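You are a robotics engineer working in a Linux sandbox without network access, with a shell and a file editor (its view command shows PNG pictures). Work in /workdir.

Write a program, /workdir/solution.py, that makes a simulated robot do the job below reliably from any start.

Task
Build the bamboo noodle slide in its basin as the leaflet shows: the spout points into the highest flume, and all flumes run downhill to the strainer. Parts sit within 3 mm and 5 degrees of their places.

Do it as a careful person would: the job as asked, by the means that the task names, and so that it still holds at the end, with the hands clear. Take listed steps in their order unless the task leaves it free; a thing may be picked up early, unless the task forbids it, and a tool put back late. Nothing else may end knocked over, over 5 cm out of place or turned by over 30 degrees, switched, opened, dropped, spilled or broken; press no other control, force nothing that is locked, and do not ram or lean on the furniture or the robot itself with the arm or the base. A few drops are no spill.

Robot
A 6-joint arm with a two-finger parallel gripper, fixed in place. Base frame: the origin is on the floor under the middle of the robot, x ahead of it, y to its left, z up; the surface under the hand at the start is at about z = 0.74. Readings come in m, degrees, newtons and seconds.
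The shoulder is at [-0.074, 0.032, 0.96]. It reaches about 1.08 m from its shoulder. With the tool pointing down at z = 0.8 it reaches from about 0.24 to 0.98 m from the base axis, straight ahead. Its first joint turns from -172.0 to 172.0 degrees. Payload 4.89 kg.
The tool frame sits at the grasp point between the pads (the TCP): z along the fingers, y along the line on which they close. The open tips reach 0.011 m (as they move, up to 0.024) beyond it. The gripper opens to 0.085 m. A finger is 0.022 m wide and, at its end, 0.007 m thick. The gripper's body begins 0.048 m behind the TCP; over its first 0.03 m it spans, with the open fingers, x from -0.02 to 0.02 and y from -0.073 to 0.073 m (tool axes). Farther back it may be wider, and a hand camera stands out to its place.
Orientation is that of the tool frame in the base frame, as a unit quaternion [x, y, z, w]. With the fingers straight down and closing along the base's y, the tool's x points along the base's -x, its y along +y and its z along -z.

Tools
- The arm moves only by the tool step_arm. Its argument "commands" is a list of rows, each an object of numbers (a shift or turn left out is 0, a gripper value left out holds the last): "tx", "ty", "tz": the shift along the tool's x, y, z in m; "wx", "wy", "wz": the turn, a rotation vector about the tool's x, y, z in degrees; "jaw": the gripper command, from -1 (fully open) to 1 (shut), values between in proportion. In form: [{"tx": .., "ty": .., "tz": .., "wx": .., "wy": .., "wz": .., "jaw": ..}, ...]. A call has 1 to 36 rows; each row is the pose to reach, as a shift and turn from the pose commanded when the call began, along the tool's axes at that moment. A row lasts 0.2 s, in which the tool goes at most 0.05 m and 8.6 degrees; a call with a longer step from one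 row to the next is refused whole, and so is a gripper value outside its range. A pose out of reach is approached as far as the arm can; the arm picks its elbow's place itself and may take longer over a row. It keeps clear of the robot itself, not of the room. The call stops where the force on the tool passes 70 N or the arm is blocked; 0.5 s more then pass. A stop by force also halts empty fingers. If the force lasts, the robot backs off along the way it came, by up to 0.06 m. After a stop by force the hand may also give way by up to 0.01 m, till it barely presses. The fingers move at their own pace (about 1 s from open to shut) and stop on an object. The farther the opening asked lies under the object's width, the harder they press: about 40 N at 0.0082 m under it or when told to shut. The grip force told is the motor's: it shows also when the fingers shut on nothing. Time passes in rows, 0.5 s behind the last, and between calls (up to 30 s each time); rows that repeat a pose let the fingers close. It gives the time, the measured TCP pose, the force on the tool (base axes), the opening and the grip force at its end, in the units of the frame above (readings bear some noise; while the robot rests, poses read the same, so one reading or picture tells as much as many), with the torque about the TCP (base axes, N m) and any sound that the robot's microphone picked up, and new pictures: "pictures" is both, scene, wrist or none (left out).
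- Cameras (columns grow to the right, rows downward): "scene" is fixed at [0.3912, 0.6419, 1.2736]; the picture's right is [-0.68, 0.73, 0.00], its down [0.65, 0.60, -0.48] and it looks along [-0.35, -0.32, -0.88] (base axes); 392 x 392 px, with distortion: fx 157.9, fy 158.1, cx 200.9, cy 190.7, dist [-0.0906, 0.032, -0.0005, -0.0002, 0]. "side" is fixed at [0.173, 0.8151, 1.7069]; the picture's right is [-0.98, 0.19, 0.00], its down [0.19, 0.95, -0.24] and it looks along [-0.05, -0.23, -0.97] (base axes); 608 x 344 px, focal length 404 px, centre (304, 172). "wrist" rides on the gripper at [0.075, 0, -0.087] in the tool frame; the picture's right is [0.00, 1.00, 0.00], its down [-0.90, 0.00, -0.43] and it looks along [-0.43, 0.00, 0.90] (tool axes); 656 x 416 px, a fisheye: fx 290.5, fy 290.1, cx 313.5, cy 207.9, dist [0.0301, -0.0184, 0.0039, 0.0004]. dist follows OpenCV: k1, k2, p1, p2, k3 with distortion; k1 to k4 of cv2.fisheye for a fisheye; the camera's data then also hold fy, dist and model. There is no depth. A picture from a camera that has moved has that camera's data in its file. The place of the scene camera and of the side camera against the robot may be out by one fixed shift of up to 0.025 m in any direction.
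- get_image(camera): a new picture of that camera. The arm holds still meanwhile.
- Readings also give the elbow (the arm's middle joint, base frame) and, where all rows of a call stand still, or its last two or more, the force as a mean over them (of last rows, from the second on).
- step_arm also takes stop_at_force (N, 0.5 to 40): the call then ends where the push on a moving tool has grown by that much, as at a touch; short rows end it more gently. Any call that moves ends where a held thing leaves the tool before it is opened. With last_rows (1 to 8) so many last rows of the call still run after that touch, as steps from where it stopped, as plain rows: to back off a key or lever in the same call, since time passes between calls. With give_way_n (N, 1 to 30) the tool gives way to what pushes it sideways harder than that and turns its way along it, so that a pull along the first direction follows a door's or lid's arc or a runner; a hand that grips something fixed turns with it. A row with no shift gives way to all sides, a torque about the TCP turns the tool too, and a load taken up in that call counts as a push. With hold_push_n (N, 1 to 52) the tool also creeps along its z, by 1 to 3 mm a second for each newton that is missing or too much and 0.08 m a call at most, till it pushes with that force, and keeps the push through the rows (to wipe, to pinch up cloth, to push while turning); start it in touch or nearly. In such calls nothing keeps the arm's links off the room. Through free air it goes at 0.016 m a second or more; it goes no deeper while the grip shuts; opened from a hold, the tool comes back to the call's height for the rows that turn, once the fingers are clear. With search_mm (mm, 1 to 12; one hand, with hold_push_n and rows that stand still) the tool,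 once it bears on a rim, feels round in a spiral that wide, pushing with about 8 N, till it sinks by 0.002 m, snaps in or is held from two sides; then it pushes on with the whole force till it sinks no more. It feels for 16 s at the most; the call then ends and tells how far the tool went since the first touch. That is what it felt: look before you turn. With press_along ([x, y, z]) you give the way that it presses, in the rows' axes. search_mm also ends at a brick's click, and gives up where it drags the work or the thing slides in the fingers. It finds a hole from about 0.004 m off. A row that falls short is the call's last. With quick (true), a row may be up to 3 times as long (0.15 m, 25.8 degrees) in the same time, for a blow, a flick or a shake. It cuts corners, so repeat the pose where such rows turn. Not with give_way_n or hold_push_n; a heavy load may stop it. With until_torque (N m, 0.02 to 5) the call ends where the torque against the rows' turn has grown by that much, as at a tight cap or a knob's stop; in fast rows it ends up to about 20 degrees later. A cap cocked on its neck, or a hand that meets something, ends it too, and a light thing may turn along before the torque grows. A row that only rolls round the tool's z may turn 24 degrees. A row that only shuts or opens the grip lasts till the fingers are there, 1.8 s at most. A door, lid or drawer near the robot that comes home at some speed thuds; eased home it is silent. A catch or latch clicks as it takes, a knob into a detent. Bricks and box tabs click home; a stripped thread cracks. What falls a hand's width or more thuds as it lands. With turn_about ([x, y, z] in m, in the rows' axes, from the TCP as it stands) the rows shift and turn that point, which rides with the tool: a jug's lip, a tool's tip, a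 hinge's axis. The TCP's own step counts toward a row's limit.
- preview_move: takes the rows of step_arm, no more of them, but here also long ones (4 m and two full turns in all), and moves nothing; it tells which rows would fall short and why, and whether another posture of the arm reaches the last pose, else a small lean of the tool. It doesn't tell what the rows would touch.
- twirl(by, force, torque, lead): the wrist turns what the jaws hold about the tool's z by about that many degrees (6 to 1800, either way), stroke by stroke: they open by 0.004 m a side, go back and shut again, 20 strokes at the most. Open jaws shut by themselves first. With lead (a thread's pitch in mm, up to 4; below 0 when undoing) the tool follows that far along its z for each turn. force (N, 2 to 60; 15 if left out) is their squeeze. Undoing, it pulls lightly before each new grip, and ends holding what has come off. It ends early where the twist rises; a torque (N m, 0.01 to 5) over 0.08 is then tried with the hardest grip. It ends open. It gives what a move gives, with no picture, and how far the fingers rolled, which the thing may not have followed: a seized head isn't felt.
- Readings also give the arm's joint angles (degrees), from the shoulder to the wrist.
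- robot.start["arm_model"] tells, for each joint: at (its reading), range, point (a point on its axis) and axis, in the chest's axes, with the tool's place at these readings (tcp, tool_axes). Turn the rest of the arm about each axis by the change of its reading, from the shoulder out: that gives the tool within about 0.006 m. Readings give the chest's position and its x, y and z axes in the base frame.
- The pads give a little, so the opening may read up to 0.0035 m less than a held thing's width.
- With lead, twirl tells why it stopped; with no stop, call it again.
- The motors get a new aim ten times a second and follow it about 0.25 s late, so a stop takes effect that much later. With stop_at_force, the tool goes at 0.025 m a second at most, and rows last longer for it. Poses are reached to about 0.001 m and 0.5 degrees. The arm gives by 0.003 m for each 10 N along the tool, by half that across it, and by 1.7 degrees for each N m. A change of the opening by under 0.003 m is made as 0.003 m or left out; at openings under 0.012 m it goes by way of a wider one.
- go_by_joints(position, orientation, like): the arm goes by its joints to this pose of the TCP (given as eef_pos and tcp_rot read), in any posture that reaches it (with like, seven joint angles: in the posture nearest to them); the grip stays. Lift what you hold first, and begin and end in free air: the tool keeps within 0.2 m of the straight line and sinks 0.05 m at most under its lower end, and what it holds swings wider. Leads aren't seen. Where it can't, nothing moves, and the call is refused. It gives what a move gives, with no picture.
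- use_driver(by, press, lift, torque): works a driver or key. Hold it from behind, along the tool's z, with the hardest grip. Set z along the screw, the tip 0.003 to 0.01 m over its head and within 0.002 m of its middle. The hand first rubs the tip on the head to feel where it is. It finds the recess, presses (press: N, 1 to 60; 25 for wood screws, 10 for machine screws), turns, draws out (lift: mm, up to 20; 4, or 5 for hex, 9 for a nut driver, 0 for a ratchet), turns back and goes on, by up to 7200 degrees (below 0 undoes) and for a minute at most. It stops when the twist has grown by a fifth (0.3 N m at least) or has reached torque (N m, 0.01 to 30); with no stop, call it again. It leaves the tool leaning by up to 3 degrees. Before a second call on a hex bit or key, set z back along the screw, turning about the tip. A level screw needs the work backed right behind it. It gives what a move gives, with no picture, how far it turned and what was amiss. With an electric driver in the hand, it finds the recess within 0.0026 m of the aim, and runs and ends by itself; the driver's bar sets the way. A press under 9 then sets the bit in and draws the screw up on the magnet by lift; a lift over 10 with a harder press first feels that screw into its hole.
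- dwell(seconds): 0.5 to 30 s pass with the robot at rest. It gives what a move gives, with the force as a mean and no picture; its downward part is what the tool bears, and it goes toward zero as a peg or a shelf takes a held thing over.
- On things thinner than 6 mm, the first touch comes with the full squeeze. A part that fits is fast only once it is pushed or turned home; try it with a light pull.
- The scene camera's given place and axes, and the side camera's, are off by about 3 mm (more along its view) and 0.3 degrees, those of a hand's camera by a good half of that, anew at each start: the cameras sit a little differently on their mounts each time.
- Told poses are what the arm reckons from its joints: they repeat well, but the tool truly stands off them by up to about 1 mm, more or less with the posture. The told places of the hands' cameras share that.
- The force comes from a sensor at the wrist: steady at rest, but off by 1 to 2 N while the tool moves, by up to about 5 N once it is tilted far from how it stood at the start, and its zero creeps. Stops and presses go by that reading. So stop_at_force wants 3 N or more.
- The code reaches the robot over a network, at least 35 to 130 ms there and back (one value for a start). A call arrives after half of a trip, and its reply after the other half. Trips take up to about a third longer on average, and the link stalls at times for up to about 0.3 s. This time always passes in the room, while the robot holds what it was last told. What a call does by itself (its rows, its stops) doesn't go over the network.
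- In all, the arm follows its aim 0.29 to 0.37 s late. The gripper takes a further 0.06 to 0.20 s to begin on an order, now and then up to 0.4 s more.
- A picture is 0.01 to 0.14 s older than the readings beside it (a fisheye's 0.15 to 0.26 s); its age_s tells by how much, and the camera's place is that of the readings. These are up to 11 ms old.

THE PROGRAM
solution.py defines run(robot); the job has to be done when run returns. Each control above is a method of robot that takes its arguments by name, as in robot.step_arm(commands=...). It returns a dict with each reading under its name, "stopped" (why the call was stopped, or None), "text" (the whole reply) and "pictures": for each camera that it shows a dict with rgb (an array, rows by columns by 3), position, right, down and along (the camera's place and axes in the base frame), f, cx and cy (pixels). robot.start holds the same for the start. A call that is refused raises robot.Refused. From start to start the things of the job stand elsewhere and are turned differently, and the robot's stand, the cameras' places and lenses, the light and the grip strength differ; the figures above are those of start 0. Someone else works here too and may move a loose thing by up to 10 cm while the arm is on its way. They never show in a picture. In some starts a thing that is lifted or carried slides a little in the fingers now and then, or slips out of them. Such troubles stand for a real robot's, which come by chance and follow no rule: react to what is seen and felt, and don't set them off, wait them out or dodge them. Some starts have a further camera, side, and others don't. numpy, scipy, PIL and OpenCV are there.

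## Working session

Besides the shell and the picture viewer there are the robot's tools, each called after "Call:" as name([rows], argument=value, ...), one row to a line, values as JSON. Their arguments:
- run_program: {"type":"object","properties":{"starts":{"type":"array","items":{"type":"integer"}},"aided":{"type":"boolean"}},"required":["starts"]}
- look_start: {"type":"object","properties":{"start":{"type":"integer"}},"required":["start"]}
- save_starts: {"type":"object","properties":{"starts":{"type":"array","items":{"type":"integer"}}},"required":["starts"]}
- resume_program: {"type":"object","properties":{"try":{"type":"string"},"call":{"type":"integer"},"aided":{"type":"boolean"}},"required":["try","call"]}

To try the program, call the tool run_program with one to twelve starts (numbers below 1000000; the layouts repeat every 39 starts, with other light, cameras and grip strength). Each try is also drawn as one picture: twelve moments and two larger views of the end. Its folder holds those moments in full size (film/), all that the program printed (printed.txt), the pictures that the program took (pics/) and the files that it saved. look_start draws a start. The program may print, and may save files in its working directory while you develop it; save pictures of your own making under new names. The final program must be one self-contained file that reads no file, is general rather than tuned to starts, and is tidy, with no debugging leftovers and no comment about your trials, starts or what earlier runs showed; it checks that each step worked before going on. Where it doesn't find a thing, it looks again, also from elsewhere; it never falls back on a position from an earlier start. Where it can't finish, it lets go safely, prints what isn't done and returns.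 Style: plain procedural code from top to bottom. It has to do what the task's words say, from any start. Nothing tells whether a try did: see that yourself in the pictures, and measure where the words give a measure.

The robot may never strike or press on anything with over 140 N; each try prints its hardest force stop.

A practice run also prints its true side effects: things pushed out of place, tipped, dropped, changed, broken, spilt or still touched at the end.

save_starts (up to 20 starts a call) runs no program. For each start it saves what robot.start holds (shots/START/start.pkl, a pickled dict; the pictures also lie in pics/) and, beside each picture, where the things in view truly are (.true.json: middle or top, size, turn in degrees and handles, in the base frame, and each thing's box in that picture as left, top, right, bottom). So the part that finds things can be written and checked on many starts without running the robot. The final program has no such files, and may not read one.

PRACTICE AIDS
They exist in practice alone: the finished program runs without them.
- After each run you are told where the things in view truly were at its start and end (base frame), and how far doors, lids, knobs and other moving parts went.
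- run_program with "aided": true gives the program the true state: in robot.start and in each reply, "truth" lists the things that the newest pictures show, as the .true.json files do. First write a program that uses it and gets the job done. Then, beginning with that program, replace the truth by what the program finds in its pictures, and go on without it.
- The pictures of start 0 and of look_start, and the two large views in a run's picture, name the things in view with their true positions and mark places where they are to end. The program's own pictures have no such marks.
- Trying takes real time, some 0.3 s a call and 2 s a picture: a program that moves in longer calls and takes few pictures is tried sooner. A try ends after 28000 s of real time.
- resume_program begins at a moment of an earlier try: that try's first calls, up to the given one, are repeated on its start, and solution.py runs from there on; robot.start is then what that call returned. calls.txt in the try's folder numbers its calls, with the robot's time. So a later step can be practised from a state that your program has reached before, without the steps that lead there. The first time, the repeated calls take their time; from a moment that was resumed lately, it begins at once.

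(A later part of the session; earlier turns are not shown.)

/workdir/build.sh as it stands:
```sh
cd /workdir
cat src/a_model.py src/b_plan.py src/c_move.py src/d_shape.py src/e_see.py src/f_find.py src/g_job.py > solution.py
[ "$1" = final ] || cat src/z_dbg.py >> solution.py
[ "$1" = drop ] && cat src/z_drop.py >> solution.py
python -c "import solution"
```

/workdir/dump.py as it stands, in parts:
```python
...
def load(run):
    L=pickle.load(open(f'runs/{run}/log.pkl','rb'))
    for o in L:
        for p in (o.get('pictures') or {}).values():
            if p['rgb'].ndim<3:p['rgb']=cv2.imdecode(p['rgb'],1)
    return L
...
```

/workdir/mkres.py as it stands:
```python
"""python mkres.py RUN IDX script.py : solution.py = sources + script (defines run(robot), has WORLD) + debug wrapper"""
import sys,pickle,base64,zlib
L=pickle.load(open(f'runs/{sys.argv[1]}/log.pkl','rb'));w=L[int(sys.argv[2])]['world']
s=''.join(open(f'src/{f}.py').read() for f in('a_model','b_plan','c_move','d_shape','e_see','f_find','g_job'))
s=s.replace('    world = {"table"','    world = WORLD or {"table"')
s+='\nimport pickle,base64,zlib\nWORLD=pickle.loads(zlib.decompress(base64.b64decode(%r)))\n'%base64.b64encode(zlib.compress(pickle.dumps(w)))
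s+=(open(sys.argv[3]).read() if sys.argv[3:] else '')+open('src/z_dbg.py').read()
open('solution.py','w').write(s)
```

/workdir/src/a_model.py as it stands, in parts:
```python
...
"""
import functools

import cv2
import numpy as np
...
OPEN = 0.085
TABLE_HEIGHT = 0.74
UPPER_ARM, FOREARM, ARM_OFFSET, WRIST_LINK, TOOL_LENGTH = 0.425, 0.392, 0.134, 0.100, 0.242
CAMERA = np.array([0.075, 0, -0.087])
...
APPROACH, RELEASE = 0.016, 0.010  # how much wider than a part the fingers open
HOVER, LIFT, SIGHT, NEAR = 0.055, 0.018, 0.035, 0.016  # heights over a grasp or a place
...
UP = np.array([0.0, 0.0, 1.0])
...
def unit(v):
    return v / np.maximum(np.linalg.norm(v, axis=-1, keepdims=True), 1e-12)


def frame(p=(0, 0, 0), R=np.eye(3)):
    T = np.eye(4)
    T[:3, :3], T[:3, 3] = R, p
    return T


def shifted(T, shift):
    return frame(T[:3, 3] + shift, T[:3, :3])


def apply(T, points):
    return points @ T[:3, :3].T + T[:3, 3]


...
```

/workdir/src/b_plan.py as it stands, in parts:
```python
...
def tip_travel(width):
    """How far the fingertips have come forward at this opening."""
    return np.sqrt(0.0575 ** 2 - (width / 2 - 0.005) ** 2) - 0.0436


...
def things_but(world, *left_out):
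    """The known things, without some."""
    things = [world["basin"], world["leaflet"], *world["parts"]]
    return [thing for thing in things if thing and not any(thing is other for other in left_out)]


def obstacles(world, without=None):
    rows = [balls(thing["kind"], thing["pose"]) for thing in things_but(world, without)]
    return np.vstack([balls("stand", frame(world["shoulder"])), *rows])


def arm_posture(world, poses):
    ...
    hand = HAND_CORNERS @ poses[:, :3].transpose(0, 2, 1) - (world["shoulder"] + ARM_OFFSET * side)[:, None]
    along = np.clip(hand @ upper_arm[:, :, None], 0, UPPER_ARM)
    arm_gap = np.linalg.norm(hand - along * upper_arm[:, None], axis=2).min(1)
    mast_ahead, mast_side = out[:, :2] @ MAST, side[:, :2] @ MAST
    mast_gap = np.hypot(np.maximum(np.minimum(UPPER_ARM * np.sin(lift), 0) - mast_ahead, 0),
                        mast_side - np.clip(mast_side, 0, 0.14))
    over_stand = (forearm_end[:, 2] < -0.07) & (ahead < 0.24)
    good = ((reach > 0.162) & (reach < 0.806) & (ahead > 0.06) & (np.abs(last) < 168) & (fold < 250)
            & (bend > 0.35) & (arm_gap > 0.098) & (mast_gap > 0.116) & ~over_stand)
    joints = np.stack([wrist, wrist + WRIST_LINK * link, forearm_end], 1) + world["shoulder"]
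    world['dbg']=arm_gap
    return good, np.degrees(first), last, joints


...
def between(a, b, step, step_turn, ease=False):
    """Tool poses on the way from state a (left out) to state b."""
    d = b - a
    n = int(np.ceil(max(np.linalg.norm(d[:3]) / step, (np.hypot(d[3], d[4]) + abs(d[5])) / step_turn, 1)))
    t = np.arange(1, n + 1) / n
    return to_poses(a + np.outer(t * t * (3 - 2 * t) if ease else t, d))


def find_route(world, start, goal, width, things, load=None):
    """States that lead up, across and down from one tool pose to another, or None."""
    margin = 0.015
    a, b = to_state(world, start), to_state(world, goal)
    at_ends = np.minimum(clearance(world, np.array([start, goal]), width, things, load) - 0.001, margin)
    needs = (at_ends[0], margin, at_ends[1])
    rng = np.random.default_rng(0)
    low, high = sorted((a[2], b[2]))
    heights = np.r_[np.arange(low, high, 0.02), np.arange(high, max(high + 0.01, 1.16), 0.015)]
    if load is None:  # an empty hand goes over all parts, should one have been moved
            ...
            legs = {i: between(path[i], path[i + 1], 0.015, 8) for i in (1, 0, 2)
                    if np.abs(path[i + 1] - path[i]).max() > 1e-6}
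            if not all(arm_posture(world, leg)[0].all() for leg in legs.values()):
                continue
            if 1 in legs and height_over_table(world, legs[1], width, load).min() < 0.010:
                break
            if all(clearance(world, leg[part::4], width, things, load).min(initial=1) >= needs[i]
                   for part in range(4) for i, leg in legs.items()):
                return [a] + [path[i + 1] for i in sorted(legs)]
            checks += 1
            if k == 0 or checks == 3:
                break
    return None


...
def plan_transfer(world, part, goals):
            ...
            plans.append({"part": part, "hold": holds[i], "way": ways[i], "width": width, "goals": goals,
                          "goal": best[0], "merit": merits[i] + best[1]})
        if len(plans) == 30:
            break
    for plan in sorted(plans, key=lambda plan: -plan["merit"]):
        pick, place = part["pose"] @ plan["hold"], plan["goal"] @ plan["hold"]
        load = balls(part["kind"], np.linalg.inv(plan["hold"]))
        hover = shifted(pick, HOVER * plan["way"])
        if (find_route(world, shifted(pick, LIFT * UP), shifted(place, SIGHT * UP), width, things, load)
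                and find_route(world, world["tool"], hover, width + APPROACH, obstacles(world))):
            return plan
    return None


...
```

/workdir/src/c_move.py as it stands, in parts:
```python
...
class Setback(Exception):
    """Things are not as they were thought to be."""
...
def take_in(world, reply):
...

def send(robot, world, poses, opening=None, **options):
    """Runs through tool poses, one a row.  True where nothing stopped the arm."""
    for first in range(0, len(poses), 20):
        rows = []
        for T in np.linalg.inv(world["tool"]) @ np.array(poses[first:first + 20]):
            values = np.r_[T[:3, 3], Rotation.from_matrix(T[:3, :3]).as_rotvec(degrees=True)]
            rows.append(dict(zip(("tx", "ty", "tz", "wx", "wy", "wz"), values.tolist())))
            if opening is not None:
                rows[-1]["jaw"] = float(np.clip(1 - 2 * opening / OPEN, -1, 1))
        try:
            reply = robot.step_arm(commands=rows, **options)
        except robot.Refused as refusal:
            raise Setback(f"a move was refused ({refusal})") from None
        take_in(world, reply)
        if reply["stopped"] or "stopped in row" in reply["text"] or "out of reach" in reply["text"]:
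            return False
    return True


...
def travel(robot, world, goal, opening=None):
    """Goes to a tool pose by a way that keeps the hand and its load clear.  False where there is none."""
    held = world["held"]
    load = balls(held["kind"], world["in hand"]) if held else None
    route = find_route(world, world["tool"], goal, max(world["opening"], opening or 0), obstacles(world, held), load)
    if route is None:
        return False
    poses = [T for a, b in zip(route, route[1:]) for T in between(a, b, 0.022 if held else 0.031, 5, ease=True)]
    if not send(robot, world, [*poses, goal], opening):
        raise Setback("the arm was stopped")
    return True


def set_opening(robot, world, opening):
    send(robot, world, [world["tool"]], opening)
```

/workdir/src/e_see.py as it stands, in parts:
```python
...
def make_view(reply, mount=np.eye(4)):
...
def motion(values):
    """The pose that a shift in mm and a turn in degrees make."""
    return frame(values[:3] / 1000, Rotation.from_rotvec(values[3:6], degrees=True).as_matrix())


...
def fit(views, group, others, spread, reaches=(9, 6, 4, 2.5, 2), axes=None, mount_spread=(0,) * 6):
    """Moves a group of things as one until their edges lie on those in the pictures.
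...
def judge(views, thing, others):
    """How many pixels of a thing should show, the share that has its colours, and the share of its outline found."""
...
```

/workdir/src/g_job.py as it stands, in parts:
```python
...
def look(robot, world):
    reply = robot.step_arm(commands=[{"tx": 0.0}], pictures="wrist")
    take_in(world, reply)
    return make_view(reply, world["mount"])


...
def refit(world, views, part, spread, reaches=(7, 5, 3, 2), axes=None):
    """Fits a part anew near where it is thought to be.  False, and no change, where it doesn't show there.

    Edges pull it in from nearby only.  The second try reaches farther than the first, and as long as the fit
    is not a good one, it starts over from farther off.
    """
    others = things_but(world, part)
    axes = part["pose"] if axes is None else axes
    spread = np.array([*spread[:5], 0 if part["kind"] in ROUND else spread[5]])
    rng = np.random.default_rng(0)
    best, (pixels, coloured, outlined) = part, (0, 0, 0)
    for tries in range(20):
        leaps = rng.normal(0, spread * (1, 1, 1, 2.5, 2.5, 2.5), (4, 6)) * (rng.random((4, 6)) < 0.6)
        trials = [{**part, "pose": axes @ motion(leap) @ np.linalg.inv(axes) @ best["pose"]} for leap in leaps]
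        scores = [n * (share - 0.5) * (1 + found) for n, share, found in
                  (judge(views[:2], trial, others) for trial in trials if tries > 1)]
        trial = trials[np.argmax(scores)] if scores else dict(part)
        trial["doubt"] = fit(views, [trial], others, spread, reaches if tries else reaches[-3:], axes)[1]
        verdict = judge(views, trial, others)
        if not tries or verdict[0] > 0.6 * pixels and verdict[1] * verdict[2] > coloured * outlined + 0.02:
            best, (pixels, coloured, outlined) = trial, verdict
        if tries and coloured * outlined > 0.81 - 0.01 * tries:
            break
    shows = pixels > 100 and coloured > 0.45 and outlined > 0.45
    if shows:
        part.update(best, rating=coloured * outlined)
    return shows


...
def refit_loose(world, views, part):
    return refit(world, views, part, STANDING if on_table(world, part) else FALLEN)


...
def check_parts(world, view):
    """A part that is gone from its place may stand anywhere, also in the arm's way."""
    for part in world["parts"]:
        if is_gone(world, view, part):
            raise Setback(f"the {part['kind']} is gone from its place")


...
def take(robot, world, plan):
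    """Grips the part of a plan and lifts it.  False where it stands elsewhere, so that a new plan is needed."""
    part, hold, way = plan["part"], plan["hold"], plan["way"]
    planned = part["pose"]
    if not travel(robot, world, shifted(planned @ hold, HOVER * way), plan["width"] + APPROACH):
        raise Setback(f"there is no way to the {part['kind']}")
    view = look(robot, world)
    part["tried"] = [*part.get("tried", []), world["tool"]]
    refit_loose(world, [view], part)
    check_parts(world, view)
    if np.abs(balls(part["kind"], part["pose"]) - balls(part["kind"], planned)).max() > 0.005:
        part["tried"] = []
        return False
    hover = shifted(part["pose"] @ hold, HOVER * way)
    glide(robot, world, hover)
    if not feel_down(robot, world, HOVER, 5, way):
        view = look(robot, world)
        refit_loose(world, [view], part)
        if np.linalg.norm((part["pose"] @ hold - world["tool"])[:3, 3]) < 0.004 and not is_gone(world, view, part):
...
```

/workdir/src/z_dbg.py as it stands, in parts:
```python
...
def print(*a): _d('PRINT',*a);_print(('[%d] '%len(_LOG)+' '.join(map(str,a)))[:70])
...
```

```bash
cd /workdir && python - <<'E'
s=open('src/b_plan.py').read()
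s=s.replace("    world['dbg']=arm_gap\n","").replace("arm_gap > 0.098","arm_gap > 0.1")
s=s.replace('''def find_route(world, start, goal, width, things, load=None):
    """States that lead up, across and down from one tool pose to another, or None."""''','''def routes(world, start, goal, width, things, load=None):
    """Yields lists of states that lead up, across and down from one tool pose to another."""''')
s=s.replace('''                return [a] + [path[i + 1] for i in sorted(legs)]
            checks += 1
            if k == 0 or checks == 3:
                break
    return None
''','''                yield [a] + [path[i + 1] for i in sorted(legs)]
                continue
            checks += 1
            if k == 0 or checks == 3:
                break
''')
s=s.replace('''        if (find_route(world, shifted(pick, LIFT * UP), shifted(place, SIGHT * UP), width, things, load)
                and find_route(world, world["tool"], hover, width + APPROACH, obstacles(world))):''','''        if (any(routes(world, shifted(pick, LIFT * UP), shifted(place, SIGHT * UP), width, things, load))
                and any(routes(world, world["tool"], hover, width + APPROACH, obstacles(world)))):''')
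open('src/b_plan.py','w').write(s)
s=open('src/c_move.py').read()
old=s[s.index("def send("):s.index("        try:\n            reply = robot.step_arm")]
new='''def to_rows(world, poses):
    moves = np.linalg.inv(world["tool"]) @ np.array(poses)
    values = np.c_[moves[:, :3, 3], Rotation.from_matrix(moves[:, :3, :3]).as_rotvec(degrees=True)]
    return [dict(zip(("tx", "ty", "tz", "wx", "wy", "wz"), row)) for row in values.tolist()]


def send(robot, world, poses, opening=None, **options):
    """Runs through tool poses, one a row.  True where nothing stopped the arm."""
    for first in range(0, len(poses), ROWS_PER_CALL):
        rows = to_rows(world, poses[first:first + ROWS_PER_CALL])
        if opening is not None:
            rows[0]["jaw"] = float(np.clip(1 - 2 * opening / OPEN, -1, 1))
'''
s=s.replace(old,new)
old=s[s.index("    route = find_route("):s.index("def set_opening")]
new='''    found = routes(world, world["tool"], goal, max(world["opening"], opening or 0), obstacles(world, held), load)
    for route in itertools.islice(found, 50):
        poses = [T for a, b in zip(route, route[1:]) for T in between(a, b, 0.022 if held else 0.031, 5, ease=True)]
        poses.append(goal)
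        if "fall short" not in robot.preview_move(commands=to_rows(world, poses[:ROWS_PER_CALL]))["text"]:
            if not send(robot, world, poses, opening):
                raise Setback("the arm was stopped")
            return True
    return False


'''
s=s.replace(old,new)
open('src/c_move.py','w').write(s)
s=open('src/a_model.py').read()
s=s.replace("import functools\n","import functools\nimport itertools\n").replace("TABLE_HEIGHT = 0.74\n","ROWS_PER_CALL = 20\nTABLE_HEIGHT = 0.74\n")
open('src/a_model.py','w').write(s)
s=open('src/g_job.py').read()
old=s[s.index("    planned = part[\"pose\"]\n"):s.index("    refit_loose(world, [view], part)\n    check_parts(world, view)\n    if np.abs")]
new='''    planned = part["pose"]
    part["tried"] = [*part.get("tried", []), planned @ hold]
    if not travel(robot, world, shifted(planned @ hold, HOVER * way), plan["width"] + APPROACH):
        raise Setback(f"there is no way to the {part['kind']}")
    view = look(robot, world)
'''
s=s.replace(old,new)
open('src/g_job.py','w').write(s)
E
grep -n find_route src/*.py *.py | grep -v "^solution" | head; sh build.sh; (python t_plan.py $(seq 0 19) > v/p1.txt &  python t_plan.py $(seq 20 38) > v/p2.txt; wait); cat v/p1.txt v/p2.txt | cut -c1-150
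```

```text
0 24 24 21/12 23 18/12 24 16 21 24 23 24 24 9s
1 24 24 18/24 23 21 23/12 22 21 24 23 24 24 9s
2 24 21/24 [aside tall post] 22 23 20 22/12 24 21 24 23 24 24 11s
3 24 21/24 16/24 23 21 24 24 20 24 19/8 24 23 9s
4 24 24 24 23 20 20/24 24 21 20/24 23 22/12 23 9s
5 24 24 24 21 21 24 23 21 24 23 24 23 10s
6 24 24 14/24 23 21 24 18/8 21 24 23 24 22 8s
7 24 24 24 23 21 24 24 21 21/24 23 24 24 9s
8 24 24 24 23 21 23 23 21 24 23 24 23 10s
9 24 24 22/12 23 21 24 23 21 24 23 24 15/24 10s
10 24 24 23 21 21 24 23 21 24 23 24 24 9s
11 24 24 24 23 21 24 24 21 24 23 24 24 10s
12 24 24 18/24 23 19 18/36 18 21 24 23 24 24 8s
13 24 24 22/12 23 21 24 23 21 24 23 24 22/12 10s
14 24 24 20/12 23 19 21/12 23 21 24 23 24 23 7s
15 24 24 24 23 21 24 24 21 24 20/24 24 23 9s
16 22/12 24 19/24 22 19 24 24 21 24 19/8 24 23 8s
17 24 24 17/12 23 21 14/24 24 21 24 23 24 24 9s
18 24 24 24 23 21 21 24 21 24 23 24 23 9s
19 24 24 24 23 20 22/12 24 21 24 23 24 23 10s
20 24 24 24 23 20 24 24 21 24 23 24 24 10s
21 24 24 21/12 23 20 24 22 21 24 23 24 24 10s
22 24 24 22/12 23 21 24 24 21 23/12 24 24 24 10s
23 24 24 23 23 21 23 18 21 23 23 24 23 9s
24 24 24 24 22 20 24 24 21 24 23 24 22 10s
25 24 22/12 22 22 20 24 24 21 23 23 24 24 9s
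26 24 23/12 20/12 23 21 21/24 24 20 24 23 24 22 9s
27 24 24 22/12 24 20 24 22 21 24 15/16 24 24 10s
28 24 22/12 6/24 23 21 24 24 21 23 23 24 22 9s
29 24 21/12 [aside tall post] 19/24 23 21 23/12 18 21 24 23 24 24 10s
30 24 24 19 24 21 23/12 17/12 21 24 23 24 24 11s
31 24 24 24 23 21 24 24 21 24 23 24 24 9s
32 24 22/12 [aside medium post] 19 23 21 24 24 21 24 23 24 23 11s
33 22/12 23/12 21/12 23 20 24 23 21 24 19/8 24 24 8s
34 24 24 24 23 20 21/12 14 21 24 23 24 24 9s
35 24 24 [aside riser] 23 23 21 19 24 21 24 23 24 23 11s
36 24 24 24 23 21 24 24 21 24 23 24 22 10s
37 24 24 23 23 21 24 23 20 24 23 24 24 10s
38 24 24 24 23 21 24 20 21 24 23 24 23 10s
```

```bash
cd /workdir && awk '/^STEP 6/{c++} c==1' runs/024_start152/dbg.txt | cut -c1-170 | grep -v "^      slide" | head -60
```

```text
STEP 6 flume merit 24.3 lean 0 0
156 354.6 travel<take<transfer [0.1789, 0.539, 0.9692] F [-0.3, -1.0, 0.4] w 0.0581  
157 359.3 travel<take<transfer [0.0601, 0.56, 0.8886] F [0.4, -0.5, 0.9] w 0.0581  
158 360.6 travel<take<transfer [0.0609, 0.5612, 0.8445] F [0.5, -0.6, 0.5] w 0.0581  
159 361.4 look<take<transfer [0.061, 0.5612, 0.8445] F [0.6, -0.4, 0.4] w 0.0581  
      refit flume True 17125 0.96 0.85 d [-0.2, 0.1, 0.0, 0.0, 0.0, -0.1] err [-0.2, 1.1, 0.0] -0.1 tilt 0/0.0
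160 362.7 glide<take<transfer [0.0609, 0.5612, 0.8446] F [0.4, -0.5, 0.6] w 0.0581  
161 367.2 feel_down<take<transfer [0.0611, 0.5616, 0.7895] F [0.2, -1.0, 0.5] w 0.0581  
162 368.0 look<take<transfer [0.0611, 0.5615, 0.7896] F [0.3, -1.0, 0.5] w 0.0581  
      refit flume True 27318 0.95 0.86 d [0.8, -0.1, 0.0, -0.0, -0.0, 0.0] err [-0.3, 0.3, 0.0] -0.1 tilt 0/0.0
163 370.2 set_opening<take<transfer [0.061, 0.5615, 0.7898] F [0.5, -0.7, 0.8] w 0.0415  
164 371.5 glide<rise<take [0.0609, 0.5611, 0.8074] F [0.3, -0.7, -0.2] w 0.0415  
165 376.2 travel<carry<transfer [0.2458, 0.5176, 0.902] F [-0.6, -0.2, 0.3] w 0.0415  
166 377.3 travel<carry<transfer [0.2475, 0.5183, 0.9028] F [0.0, -0.4, -0.6] w 0.0415  
167 378.2 look<measure<carry [0.2475, 0.5183, 0.9029] F [0.2, -0.4, -0.7] w 0.0415  
      refit flume True 24028 0.93 0.73 d [-0.8, 4.7, -9.5, 4.5, 0.4, 0.1] err [1.4, -3.9, -9.2] -0.2 tilt 0/4.3
168 381.0 travel<carry<transfer [0.2471, 0.517, 0.9125] F [0.0, -1.0, 0.2] w 0.0415  
169 381.9 look<measure<carry [0.247, 0.5171, 0.9123] F [-0.1, -0.9, 0.2] w 0.0415  
      refit flume True 25940 0.98 0.92 d [1.0, -3.8, 10.2, -4.2, -0.3, 0.2] err [-0.1, 1.8, 3.2] -0.6 tilt 4/3.9
170 383.2 travel<carry<transfer [0.2471, 0.5175, 0.9024] F [0.5, -0.4, 0.0] w 0.0415  
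171 384.1 look<measure<carry [0.2471, 0.5174, 0.9024] F [0.5, -0.5, -0.1] w 0.0415  
      refit flume True 24035 0.94 0.73 d [-1.5, 7.3, -8.6, 7.6, 0.8, -0.6] err [1.8, -6.1, -7.5] -0.9 tilt 1/7.4
172 387.1 travel<carry<transfer [0.2466, 0.5163, 0.9109] F [0.8, -1.3, 0.0] w 0.0415  
173 387.9 look<measure<carry [0.2466, 0.5163, 0.9108] F [0.6, -1.2, -0.2] w 0.0415  
      refit flume True 25991 0.99 0.94 d [1.7, -3.9, 9.4, -4.6, -0.8, 0.5] err [-1.2, 1.9, 4.9] -0.2 tilt 8/4.6
PRINT Setback: the flume could not be set in its place.
174 393.4 travel<carry<put_back [0.0623, 0.5622, 0.8393] F [0.0, -0.2, 0.1] w 0.0415  
175 394.4 travel<carry<put_back [0.0608, 0.5615, 0.8247] F [0.7, -0.5, 0.2] w 0.0415  
176 395.3 look<measure<carry [0.0609, 0.5615, 0.8247] F [0.7, -0.5, 0.0] w 0.0415  
      refit flume True 25888 0.96 0.84 d [-0.8, 0.4, -0.3, -0.1, 0.3, -0.1] err [0.3, 0.8, 2.2] -0.2 tilt 4/0.6
177 396.6 glide<put_back [0.062, 0.5615, 0.8246] F [-0.1, -0.6, 0.4] w 0.0415  
178 400.0 feel_down<put_back [0.0622, 0.5616, 0.7905] F [0.0, -0.7, 1.0] w 0.0415 ['stopped in row 14: the force on the tool changed by as much as was ask'] stopped in ro
179 401.2 set_opening<let_go<put_back [0.0622, 0.5615, 0.7905] F [0.0, -0.4, 0.8] w 0.0521  
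180 402.9 glide<rise<let_go [0.0623, 0.5614, 0.8449] F [0.2, -0.9, 0.2] w 0.0521  
181 407.6 travel<look_from<survey [0.2604, 0.4439, 1.0642] F [-0.1, -0.4, -0.1] w 0.0847  
182 409.0 travel<look_from<survey [0.2761, 0.437, 1.0698] F [0.9, 0.0, 0.7] w 0.0847  
183 409.9 look<look_from<survey [0.276, 0.437, 1.0697] F [0.7, 0.0, 0.5] w 0.0847  
184 412.0 travel<look_from<survey [0.1163, 0.4296, 1.0706] F [-0.1, -0.4, 0.0] w 0.0847  
185 412.9 look<look_from<survey [0.1165, 0.4296, 1.0706] F [-0.3, -0.6, 0.0] w 0.0847  
186 415.1 travel<look_from<survey [0.1283, 0.6004, 1.069] F [0.3, -1.0, -0.3] w 0.0847  
187 415.9 look<look_from<survey [0.1284, 0.6003, 1.0691] F [0.4, -1.1, -0.3] w 0.0847  
188 418.1 travel<look_from<survey [0.1013, 0.7691, 1.069] F [0.3, -1.3, 0.0] w 0.0847  
189 418.9 look<look_from<survey [0.1014, 0.769, 1.0691] F [0.2, -1.4, 0.2] w 0.0847  
190 421.1 travel<look_from<survey [0.2621, 0.7754, 1.0699] F [-0.2, -0.9, -0.1] w 0.0847  
191 421.9 look<look_from<survey [0.2618, 0.7755, 1.07] F [-0.1, -0.8, -0.1] w 0.0847  
      refit flume True 18261 0.96 0.89 d [0.0, 0.0, 0.4, -0.3, -0.3, 0.4] err [0.2, 1.1, 0.4] -0.3 tilt 0/0.4
      refit medium post True 2359 0.86 0.92 d [-0.3, 0.2, 0.1, 0.1, 0.1, 0.0] err [-0.6, 1.1, 0.1]  tilt 0/0.2
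      refit medium post True 3195 0.86 0.93 d [0.0, 0.1, 0.1, 0.0, -0.0, -0.0] err [-0.8, 0.0, 0.1]  tilt 0/0.0
      refit strainer True 6054 0.97 0.91 d [-0.4, 0.8, 0.2, -0.9, -0.2, 0.0] err [-0.9, 0.6, 0.2]  tilt 0/0.9
      refit flume True 11335 0.93 0.80 d [-0.2, -2.2, -0.0, 0.0, 0.0, 0.6] err [-0.3, 0.6, 1.0] -0.1 tilt 0/0.4
      refit flume True 11692 0.90 0.79 d [0.1, -0.4, 0.0, 0.0, 0.0, 0.0] err [0.5, 0.8, 0.0] 0.3 tilt 0/0.0
      refit spout cup True 3881 0.85 0.81 d [0.0, 0.1, 0.0, -0.0, -0.0, -0.4] err [-0.2, 0.6, 0.0] -0.1 tilt 0/0.0
      refit riser True 7082 0.91 0.83 d [-0.2, 0.5, -0.0, 0.0, -0.0, -0.0] err [-0.5, 0.6, -0.0]  tilt 0/0.0
      refit tall post True 4312 0.90 0.88 d [-0.0, 0.1, -0.0, 0.0, 0.0, 0.0] err [-0.1, 0.4, -0.0]  tilt 0/0.0
      refit tall post True 4083 0.88 0.87 d [-0.0, 0.1, -0.0, 0.0, 0.0, -0.0] err [-0.2, 0.3, -0.0]  tilt 0/0.0
```

```bash
cd /workdir && cat ov2.py && cat t_ref.py && python ov2.py 024_start152:167,024_start152:169 2 1
```

```text
"""python ov2.py RUN:i,RUN:j cols scale [box]"""
from lab import *
ims=[];s=float(sys.argv[3])
for a in sys.argv[1].split(','):
    r,i=a.split(':');o=pickle.load(open(f'runs/{r}/log.pkl','rb'))[int(i)];p=o['pictures']['wrist'];p['rgb']=cv2.imdecode(p['rgb'],1);w=o['world'];v=make_view(o,w['mount'])
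    if w['held']: w['held']['pose']=tool_pose(o)@w['in hand']
    box=list(map(int,sys.argv[4].split(','))) if len(sys.argv)>4 else None
    ims.append(overlay(v,things_but(w),int(s+.99),box) if things_but(w) else v['rgb'])
    if '-l' in sys.argv:
        v['rgb']=np.dstack([v['likes'][...,2]*.5+v['likes'][...,3]*.5,v['likes'][...,1],v['likes'][...,0]]).clip(0,1)*255;ims.append(overlay(v,things_but(w),int(s+.99),box))
sheet(ims,int(sys.argv[2]),'v/s.png',s/int(s+.99))
import pickle,glob,sys,copy
for f in('a_model','b_plan','c_move','d_shape','e_see','f_find'): exec(open(f'src/{f}.py').read())
exec(open('/tmp/g_old.py').read());old=refit
exec(open('src/g_job.py').read());new=refit
R=[]
for d in sorted(sum([glob.glob(f'runs/{a}*') for a in sys.argv[1:]],[])):
    L=pickle.load(open(d+'/log.pkl','rb'))
    for i,o in enumerate(L):
        w=o.get('world')
        if not(w and 'measure<carry' in o['tag'] and w['held'] and o.get('truth')):continue
        p=o['pictures']['wrist'];p['rgb']=cv2.imdecode(p['rgb'],1);take_in(w,o);v=make_view(o,w['mount']);part=w['held'];P0=part['pose'];k=part['kind']
        c=np.array({'flume':(0,0,.025),'spout cup':(.0145,0,.023),'strainer':(0,0,.0173)}.get(k) or (0,0,POST_HEIGHT[k]/2+.0054))
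        t=min(o['truth'],key=lambda t:np.linalg.norm(t['centre']-apply(P0,c)))
        closing, axis = w["tool"][:3, 1], part["pose"][:3, 2]
        axis = unit(axis - closing * (axis @ closing));pads = apply(w["tool"], (tip_travel(w["grip"]) - 0.008) * UP)
        axes = frame(pads, np.column_stack([np.cross(closing, axis), closing, axis]));out=[]
        for f in(old,new):
            part['pose']=P0;part['rating']=0;ok=f(w,[v],part,(3,1,3,3,4,1) if k=='flume' else (3,1,3,.5,4,8),(12,8,5,3,2),axes)
            if not ok or part['doubt'][4]>=.9:part['pose']=P0
            e=(apply(part['pose'],c)-t['centre'])*1000
            out+=[part['rating'],abs(angle_between(part['pose'][:3,2],UP)-t['tilt']),np.linalg.norm(e)]
        R.append(out)
        if max(out[1],out[4])>2.5 or max(out[2],out[5])>3.2:print(d[5:].replace('start',''),i,k[:5],'true %d | %.2f t%.1f e%.1f | %.2f t%.1f e%.1f'%(t['tilt'],*out))
R=np.array(R);print(len(R),np.quantile(R[:,[1,2,4,5]],[.5,.9,.98],axis=0).round(1).tolist())
```

View /workdir/v/s.png

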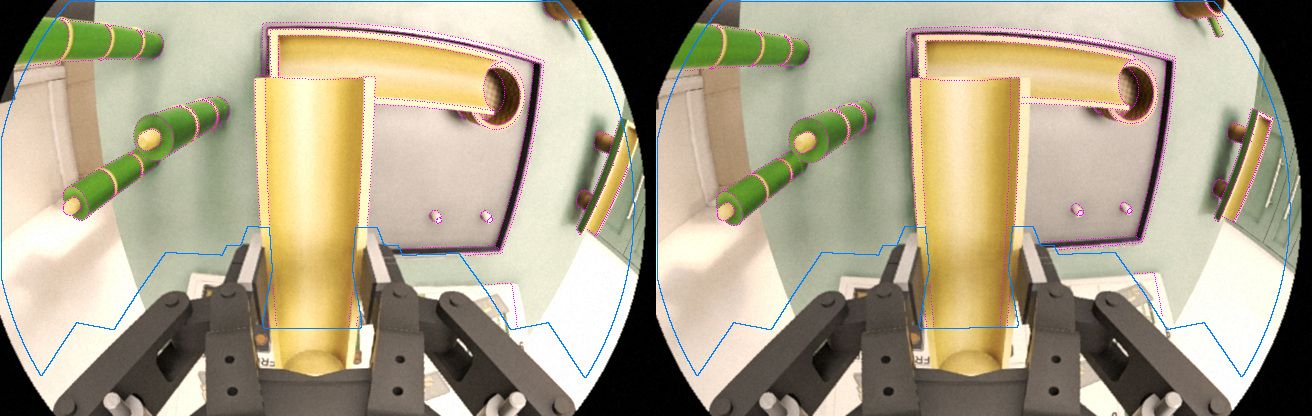

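```bash
cd /workdir && cat src/e_see.py
```

```text
# ---------------------------------------------------------------- pictures
def project(view, points):
    """Columns and rows at which the fisheye shows points of the base frame."""
    p = (points - view["pose"][:3, 3]) @ view["pose"][:3, :3]
    radius = np.hypot(p[..., 0], p[..., 1]) + 1e-12
    angle = np.arctan2(radius, p[..., 2])
    scale = angle * np.polyval([*view["dist"][::-1], 1], np.minimum(angle, 1.4) ** 2) / radius
    return view["centre"] + view["focal"] * p[..., :2] * scale[..., None]


def pick_pixels(image, pixels):
    """Nearest pixels; those outside the picture are taken from its border."""
    column = np.clip(np.rint(pixels[..., 0]), 0, image.shape[1] - 1).astype(int)
    row = np.clip(np.rint(pixels[..., 1]), 0, image.shape[0] - 1).astype(int)
    return image[row, column]


def ramp(values, low, high):
    return np.clip((values - low) / (high - low), 0, 1)


def without_cast(rgb, where):
    """Evens out red and blue so that the cooler, plain areas of a picture look about grey."""
    red, _, blue = rgb[where & (rgb.min(2) > 40) & (rgb.max(2) < 248)].T.astype(float)
    cast = np.quantile(np.log(red / blue), 0.3) + 0.05 if len(red) else 0
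    gains = np.exp(np.clip(cast, -0.25, 0.25) * np.array([-0.5, 0, 0.5]))
    return np.minimum(rgb * gains, 250 * gains.min()).astype(np.float32)


def likeness(rgb):
    """How much each pixel looks plain, green, straw and brown."""
    smooth = cv2.GaussianBlur(rgb, (0, 0), 0.7)
    red, green, blue = np.moveaxis(np.log((smooth + 8) / np.maximum(280 - smooth, 20)), 2, 0)
    yellow = (red + green) / 2 - blue
    hue = np.degrees(np.arctan2(red - green, np.maximum(yellow, 0.01)))
    bamboo = ramp(yellow + 0.25 * np.maximum(green - red - 0.35, 0), 0.18, 0.42)
    warm = bamboo * ramp(hue, -22, -10)
    return np.dstack([1 - bamboo, bamboo * ramp(hue, -8, -20), warm * ramp(hue, 40, 16),
                      warm * ramp(hue, -8, 13)]).astype(np.float32)


def make_view(reply, mount=np.eye(4)):
    picture = reply["pictures"]["wrist"]
    told = frame(picture["position"], np.column_stack([picture[axis] for axis in ("right", "down", "along")]))
    told[:3, :3] = Rotation.from_matrix(told[:3, :3]).as_matrix()
    view = {"told": told, "pose": told @ mount, "dist": picture["dist"], "centre": np.array([picture["cx"], picture["cy"]]),
            "focal": np.array([picture["f"], picture["fy"]])}
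    rows, columns = np.indices(picture["rgb"].shape[:2])
    free = (np.hypot(columns - picture["cx"], rows - picture["cy"]) < 1.1 * picture["f"]).astype(np.uint8)
    free[[0, 1, -2, -1]] = free[:, [0, 1, -2, -1]] = 0
    signs = np.array([(x, y, z) for x in (-1, 1) for y in (-1, 1) for z in (-1, 0, 1)])
    for middle, half in zip(*hand_boxes(reply["gripper_width"])):
        if middle[2] > -0.08:
            corners = project(view, apply(tool_pose(reply), middle + signs * (half + 0.001)))
            cv2.fillConvexPoly(free, cv2.convexHull(np.rint(corners).astype(np.int32)), 0)
    view["free"] = free > 0
    balanced = without_cast(picture["rgb"], view["free"])
    view["likes"] = likeness(balanced)
    view["light"] = balanced.mean(2)
    view["tones"] = balanced ** 2 @ np.float32([[0.33, 0.9, 0.4], [0.34, -0.9, 0.4], [0.33, 0, -0.8]])
    return view


def extent(view, thing):
    """The corners of the box that a thing takes up in a picture."""
    pixels = project(view, apply(thing["pose"], shape(thing["kind"])["middles"][::5]))
    return pixels.min(0) - 15, pixels.max(0) + 15


def may_glare(colours, normals):
    """The level top of a post can mirror a lamp and lose its colour."""
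    return (colours == GREEN) & (normals[:, 2] > 0.95)


def draw(view, things, around):
    """Which face shows in each pixel around some of the things, and what there is to know about those faces."""
    eye = view["pose"][:3, 3]
    boxes = np.array([extent(view, thing) for thing in around]).reshape(-1, 2, 2)
    low, high = np.maximum(boxes[:, 0].min(0, initial=1e4), 0), np.minimum(boxes[:, 1].max(0, initial=0), 700)
    layers = []
    for number, thing in enumerate(things):
        model, T = shape(thing["kind"]), thing["pose"]
        first, last = extent(view, thing)
        if (last < low).any() or (first > high).any():
            continue
        middles, normals = apply(T, model["middles"]), model["normals"] @ T[:3, :3].T
        ahead = (unit(middles - eye) @ view["pose"][:3, 2] > 0.3) & (np.sum(normals * (eye - middles), 1) > 0)
        layers.append((project(view, apply(T, model["quads"][ahead])), middles[ahead], normals[ahead],
                       model["colours"][ahead], np.full(ahead.sum(), number)))
    layers.append((np.zeros((1, 4, 2)), np.zeros((1, 3)), np.zeros((1, 3)), [0], [-1]))
    corners, middles, normals, colours, owners = (np.concatenate(arrays) for arrays in zip(*layers))
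    distance = np.linalg.norm(middles - eye, axis=1) + 0.02 * (colours >= GREY) * (normals[:, 2] > 0.5)
    canvas = np.full(view["free"].shape, -1, np.int32)
    corners = np.rint(corners * 16).astype(np.int32)
    wanted = np.flatnonzero(np.all((corners.max(1) > 16 * low) & (corners.min(1) < 16 * high), axis=1))
    for face in wanted[np.argsort(-distance[wanted])].tolist():
        cv2.fillConvexPoly(canvas, corners[face], face, shift=4)
    return {"faces": canvas, "middles": middles, "normals": normals, "colours": colours, "owners": owners,
            "glossy": may_glare(colours, normals)}


def outline(view, thing, drawing):
    """Visible points on the edges of a thing, the outward direction in the picture, and the colours on both sides."""
    model, T = shape(thing["kind"]), thing["pose"]
    eye = apply(np.linalg.inv(T), view["pose"][:3, 3])
    facing = np.sum(model["normals"] * unit(eye - model["middles"]), 1)
    own, other = model["faces"], model["across"]
    crease = np.sum(model["normals"][own] * model["normals"][other], 1) < 0.5
    border = (model["colours"][own] != model["colours"][other]) | crease
    edge_on = 0.12 * crease  # the two edges of such a face can't be told apart
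    live = (facing[own] > edge_on) & ((facing[other] <= edge_on) | border & (own < other) | (own == other))
    ends, colours = model["ends"][live], model["colours"][own[live]]
    pixels = project(view, apply(T, ends))
    along = pixels[:, 1] - pixels[:, 0]
    lengths = np.linalg.norm(along, axis=1)
    counts = np.clip(np.ceil(lengths / 3), 1, 8).astype(int)
    edge = np.repeat(np.arange(len(ends)), counts)
    share = (np.arange(len(edge)) - (np.cumsum(counts) - counts)[edge] + 0.5) / counts[edge]
    out = unit(along[edge, ::-1] * (-1, 1))
    places = apply(T, ends[edge, 0] + share[:, None] * (ends[edge, 1] - ends[edge, 0]))
    pixels = project(view, places)
    inner, outer = (pick_pixels(drawing["faces"], pixels + side * out) for side in (-1.5, 1.8))
    visible = np.sum((places - drawing["middles"][outer]) * drawing["normals"][outer], 1) > -0.0007
    visible &= drawing["colours"][inner] == colours[edge]
    visible &= pick_pixels(view["free"], pixels + 3 * out) & pick_pixels(view["free"], pixels - 3 * out)
    edges = {"places": places, "out": out, "pixels": pixels, "inner": colours[edge],
             "outer": drawing["colours"][outer], "glossy": drawing["glossy"][inner], "lengths": (lengths / counts)[edge]}
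    return {name: values[visible] for name, values in edges.items()}


def match_edges(view, edges, reach):
    """How far outward of each drawn edge the picture has one of that sort, and how clear that is."""
    steps = np.arange(-reach - 2.5, reach + 2.6, 0.5)
    at = (edges["pixels"][:, None] + steps[:, None] * edges["out"][:, None]).astype(np.float32)
    tones, likes = (cv2.remap(view[name], at, None, cv2.INTER_LINEAR) for name in ("tones", "likes"))
    change = (tones[:, 2:-6] - tones[:, 6:-2]) / (2 * np.sqrt(tones[..., :1].mean(1, keepdims=True) + 130))
    strength = np.linalg.norm(change, axis=2)
    inner, outer = edges["inner"][:, None], edges["outer"][:, None]
    own = np.take_along_axis(likes, np.where(inner < WHITE, inner, 0)[..., None], 2)[..., 0]
    inside, outside = own[:, :-8], own[:, 8:]
    fitting = np.where((inner == outer) | (inner >= WHITE), inside, np.maximum(inside - 0.85 * outside, 0))
    fitting *= (inner != WHITE) | (outer == WHITE) | (change[..., 0] > 0)
    peaks = (strength[:, 1:-1] >= strength[:, :-2]) & (strength[:, 1:-1] > strength[:, 2:])
    peaks &= pick_pixels(view["free"], at[:, 5:-5])
    clear = peaks * fitting[:, 1:-1] * strength[:, 1:-1] / (strength[:, 1:-1] + 15) * (strength[:, 1:-1] > 6)
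    best = np.argmax(clear * (1 - 0.4 * np.abs(steps[5:-5]) / reach), axis=1)
    rows = np.arange(len(best))
    before, peak, after = (strength[rows, best + k] for k in range(3))
    return steps[5 + best] + 0.25 * (after - before) / np.maximum(2 * peak - before - after, 1e-6), clear[rows, best]


def motion(values):
    """The pose that a shift in mm and a turn in degrees make."""
    return frame(values[:3] / 1000, Rotation.from_rotvec(values[3:6], degrees=True).as_matrix())


def leverage(slopes, places, axes):
    """Pixels that edges move outward for each mm and degree of a motion along and about some axes."""
    return np.hstack([slopes @ axes[:3, :3] / 1000,
                      np.radians(np.cross(places - axes[:3, 3], slopes) @ axes[:3, :3])])


def fit(views, group, others, spread, reaches=(9, 6, 4, 2.5, 2), axes=None, mount_spread=(0,) * 6):
    """Moves a group of things as one until their edges lie on those in the pictures.

    A spread tells how far off a pose may be, in mm along and degrees about the axes.
    Returns the correction for the camera's mount and how uncertain the group's pose remains.
    """
    axes = frame(group[0]["pose"][:3, 3]) if axes is None else axes
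    origins = [np.linalg.inv(axes) @ thing["pose"] for thing in group]
    cameras = [view["pose"] for view in views]
    stiffness = 1 / np.maximum(np.r_[spread, mount_spread], 1e-4) ** 2
    total, information = np.zeros(12), np.diag(stiffness)
    for reach in reaches:
        rows = [np.zeros((0, 14))]
        for view in views:
            drawing = draw(view, group + others, group)
            for thing in group:
                edges = outline(view, thing, drawing)
                if len(edges["out"]) > 3:
                    offsets, clear = match_edges(view, edges, reach)
                    moved = project(view, edges["places"] + 1e-5 * np.eye(3)[:, None]) - edges["pixels"]
                    slopes = np.sum(moved * edges["out"], 2).T / 1e-5
                    trust = np.where((edges["inner"] == edges["outer"]) & (reach > 3), 0.15, 1)
                    trust[edges["inner"] == GREY] = 0.01 if reach > 2 else 0.3  # the wall's edges lie close together
                    rows.append(np.c_[leverage(slopes, edges["places"], shifted(axes, axes[:3, :3] @ total[:3] / 1000)),
                                      -leverage(slopes, edges["places"], view["pose"]),
                                      offsets, clear * trust * edges["lengths"] / 3])
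        rows = np.vstack(rows)
        step = np.zeros(12)
        for scale in reach * np.array([1, 0.5, 0.33, 0.33, 0.33]):
            weights = rows[:, 13] / (1 + ((rows[:, 12] - rows[:, :12] @ step) / scale) ** 2) ** 2
            information = rows[:, :12].T @ (rows[:, :12] * weights[:, None]) + np.diag(stiffness)
            step = np.linalg.solve(information, rows[:, :12].T @ (weights * rows[:, 12]) - stiffness * total)
        total += step
        for thing, origin in zip(group, origins):
            thing["pose"] = axes @ motion(total) @ origin
        for view, camera in zip(views, cameras):
            view["pose"] = camera @ motion(total[6:])
    return motion(total[6:]), np.sqrt(np.diag(np.linalg.inv(information))[:6])


def judge(views, thing, others):
    """How many pixels of a thing should show, the share that has its colours, and the share of its outline found."""
    pixels = coloured = length = found = 0
    for view in views:
        drawing = draw(view, [thing] + others, [thing])
        shown = (drawing["owners"][drawing["faces"]] == 0) & view["free"]
        faces = drawing["faces"][shown]
        colours = drawing["colours"][faces]
        likes = view["likes"][shown][np.arange(len(faces)), np.where(colours < WHITE, colours, 0)]
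        pixels += np.where(drawing["glossy"][faces], likes, 1).sum()
        coloured += likes.sum()
        edges = outline(view, thing, drawing)
        if len(edges["out"]):
            offsets, clear = match_edges(view, edges, 2)
            hits = ramp(clear, 0.05, 0.2) * ramp(np.abs(offsets), 1.8, 0.8)
            counted = edges["lengths"] * np.where(edges["inner"] != edges["outer"], 1, 0.5 * (edges["inner"] < WHITE))
            length += counted @ np.where(edges["glossy"], np.maximum(hits, 0.3), 1)
            found += counted @ hits
    return pixels, coloured / max(pixels, 1), found / max(length, 1)
```

```bash
cd /workdir && cat > t_one.py <<'E'
import pickle,glob,sys,copy
for f in('a_model','b_plan','c_move','d_shape','e_see','f_find','g_job'): exec(open(f'src/{f}.py').read())
L=pickle.load(open('runs/024_start152/log.pkl','rb'))
o=L[167];w=o['world'];p=o['pictures']['wrist'];p['rgb']=cv2.imdecode(p['rgb'],1);take_in(w,o);v=make_view(o,w['mount']);part=w['held'];P0=part['pose']
closing, axis = w["tool"][:3, 1], part["pose"][:3, 2]
axis = unit(axis - closing * (axis @ closing));pads = apply(w["tool"], (tip_travel(w["grip"]) - 0.008) * UP)
axes = frame(pads, np.column_stack([np.cross(closing, axis), closing, axis]));others=things_but(w,part)
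mv=lambda T:np.round(np.r_[T[:3,3]*1000,Rotation.from_matrix(T[:3,:3]).as_rotvec(degrees=True)],1).tolist()
print(judge([v],part,others))
for r in ((2,),(2,2),(3,2),(5,),(5,3,2),(12,8,5,3,2)):
    t=dict(part);d=fit([v],[t],others,np.array((3,1,5,3,4,1)),r,axes)[1];print(r,mv(np.linalg.inv(P0)@t['pose']),np.round(judge([v],t,others),2),d.round(2))
E
python t_one.py
```

```text
(np.float32(25904.0), np.float32(0.88725615), np.float64(0.6400052628108525))
(2,) [0.2, -0.5, 0.2, -0.3, 0.2, 0.5] [2.6004e+04 8.9000e-01 7.1000e-01] [0.25 0.25 0.4  2.22 0.45 0.23]
(2, 2) [0.4, -0.5, 0.1, -0.2, 0.1, 0.5] [2.6094e+04 8.9000e-01 7.2000e-01] [0.26 0.25 0.42 2.23 0.47 0.24]
(3, 2) [0.5, -0.5, 0.1, -0.3, 0.2, 0.5] [2.6098e+04 8.9000e-01 7.2000e-01] [0.25 0.25 0.42 2.23 0.46 0.24]
(5,) [-0.8, -1.0, 0.7, -0.9, 0.5, 0.7] [2.5774e+04 8.9000e-01 7.1000e-01] [0.25 0.31 0.52 2.48 0.64 0.26]
(5, 3, 2) [0.1, -0.5, 0.1, -0.3, 0.1, 0.5] [2.5971e+04 8.9000e-01 7.0000e-01] [0.26 0.25 0.42 2.23 0.47 0.24]
(12, 8, 5, 3, 2) [-0.8, 4.7, -9.5, 4.5, 0.4, 0.1] [2.4028e+04 9.3000e-01 7.3000e-01] [0.24 0.27 0.7  2.25 0.65 0.26]
```

```bash
cd /workdir && cp src/g_job.py /tmp/g_old.py && python - <<'E'
s=open('src/g_job.py').read()
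old=s[s.index("    best, (pixels, coloured, outlined) = part, (0, 0, 0)"):s.index("    shows = pixels > 100")]
new='''    best, merit, (pixels, coloured, outlined) = part, -1, (0, 0, 0)
    for tries in range(20):
        leaps = rng.normal(0, spread * (1, 1, 1, 2.5, 2.5, 2.5), (4, 6)) * (rng.random((4, 6)) < 0.6)
        trials = [{**part, "pose": axes @ motion(leap) @ np.linalg.inv(axes) @ best["pose"]} for leap in leaps]
        scores = [n * (share - 0.5) * (1 + found) for n, share, found in
                  (judge(views[:2], trial, others) for trial in trials if tries > 1)]
        trial = trials[np.argmax(scores)] if scores else dict(part)
        trial["doubt"] = fit(views, [trial], others, spread, reaches if tries else reaches[-3:], axes)[1]
        verdict = judge(views, trial, others)
        worth = verdict[1] * verdict[2] - min(10 * np.linalg.norm((trial["pose"] - part["pose"])[:3, 3]), 0.08)
        if verdict[0] >= 0.6 * pixels and worth > merit + 0.02:
            best, merit, (pixels, coloured, outlined) = trial, worth, verdict
        if tries and coloured * outlined > 0.81 - 0.01 * tries:
            break
'''
s=s.replace(old,new).replace('''    is not a good one, it starts over from farther off.
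''','''    is not a good one, it starts over from farther off.  Of two fits that are about as good, the nearer one wins.
''')
open('src/g_job.py','w').write(s)
s=open('t_ref.py').read().replace("(3,1,3,3,4,1)","(3,1,5,3,4,1)").replace("(3,1,3,.5,4,8)","(3,1,8,.5,4,8)")
open('t_ref.py','w').write(s)
E
(timeout 560 python t_ref.py 024 > v/r1.txt 2>&1 & timeout 560 python t_ref.py 022 > v/r2.txt 2>&1; wait); cat v/r1.txt v/r2.txt
```

```text
024_149 93 flume true 5 | 0.87 t3.1 e1.2 | 0.87 t3.1 e1.2
024_152 167 flume true 0 | 0.68 t4.3 e9.6 | 0.62 t0.5 e1.1
024_152 171 flume true 1 | 0.68 t6.4 e9.3 | 0.65 t0.0 e0.8
024_152 173 flume true 8 | 0.93 t3.4 e0.7 | 0.93 t3.4 e0.7
024_152 176 flume true 4 | 0.80 t3.4 e0.7 | 0.80 t3.4 e0.7
157 [[0.4, 1.0, 0.4, 1.0], [0.8, 1.6, 0.8, 1.5], [3.3, 2.1, 2.2, 1.9]]
022_87 35 strai true 0 | 0.83 t0.2 e3.5 | 0.83 t0.2 e3.5
161 [[0.3, 1.1, 0.3, 1.1], [0.8, 1.9, 0.8, 1.9], [1.1, 2.4, 1.1, 2.4]]
```

```bash
cd /workdir && python mkres.py 024_start123 166 && python -c "import solution"
```

```text
(no output)
```

Call:
resume_program(try="024_start123", call=166, aided=true)

```text
start 123: the program ran to its end; ended at 844 s after 262 calls; force stops 0; side effects: none; picture: runs/026_start123/film.png
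truly, at the start (base frame, m): somen slide basin middle [0.246, 0.546, 0.75], turned -90.0 degrees; short bamboo post middle [0.326, 0.376, 0.759], turned 56.0 degrees; short bamboo post middle [0.118, 0.303, 0.759], turned 100.0 degrees; bamboo flume middle [0.069, 0.56, 0.765], turned -88.0 degrees; medium bamboo post middle [0.421, 0.292, 0.78], turned -71.0 degrees; medium bamboo post middle [0.187, 0.35, 0.78], turned 93.0 degrees; bamboo flume middle [0.222, 0.736, 0.765], turned -7.0 degrees; tall bamboo post middle [0.137, 0.373, 0.801], turned -83.0 degrees; tall bamboo post middle [0.306, 0.324, 0.801], turned -92.0 degrees; bamboo flume middle [0.277, 0.812, 0.765], turned 3.0 degrees; bamboo riser middle [0.274, 0.381, 0.829], turned -103.0 degrees; spout cup middle [0.03, 0.713, 0.763], turned 83.0 degrees; noodle strainer middle [0.148, 0.821, 0.757], turned -179.0 degrees; slide leaflet middle [0.482, 0.536, 0.873], turned -91.0 degrees
truly, at the end (base frame, m): somen slide basin middle [0.245, 0.546, 0.75], turned -90.0 degrees; short bamboo post middle [0.177, 0.549, 0.767], turned -84.0 degrees; short bamboo post middle [0.177, 0.469, 0.767], turned 100.0 degrees; bamboo flume middle [0.177, 0.509, 0.801], turned 90.0 degrees; medium bamboo post middle [0.218, 0.458, 0.788], turned 35.0 degrees; medium bamboo post middle [0.298, 0.457, 0.788], turned -144.0 degrees; bamboo flume middle [0.258, 0.458, 0.843], turned 179.0 degrees; tall bamboo post middle [0.307, 0.499, 0.809], turned -99.0 degrees; tall bamboo post middle [0.308, 0.579, 0.809], turned -77.0 degrees; bamboo flume middle [0.307, 0.539, 0.885], turned -91.0 degrees; bamboo riser middle [0.308, 0.64, 0.837], turned -88.0 degrees; spout cup middle [0.308, 0.625, 0.939], turned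 -90.0 degrees; noodle strainer middle [0.184, 0.606, 0.765], turned -179.0 degrees; slide leaflet middle [0.482, 0.536, 0.873], turned -91.0 degrees
[1] aside medium post
[73] Setback: the medium post could not be set in its place.
```

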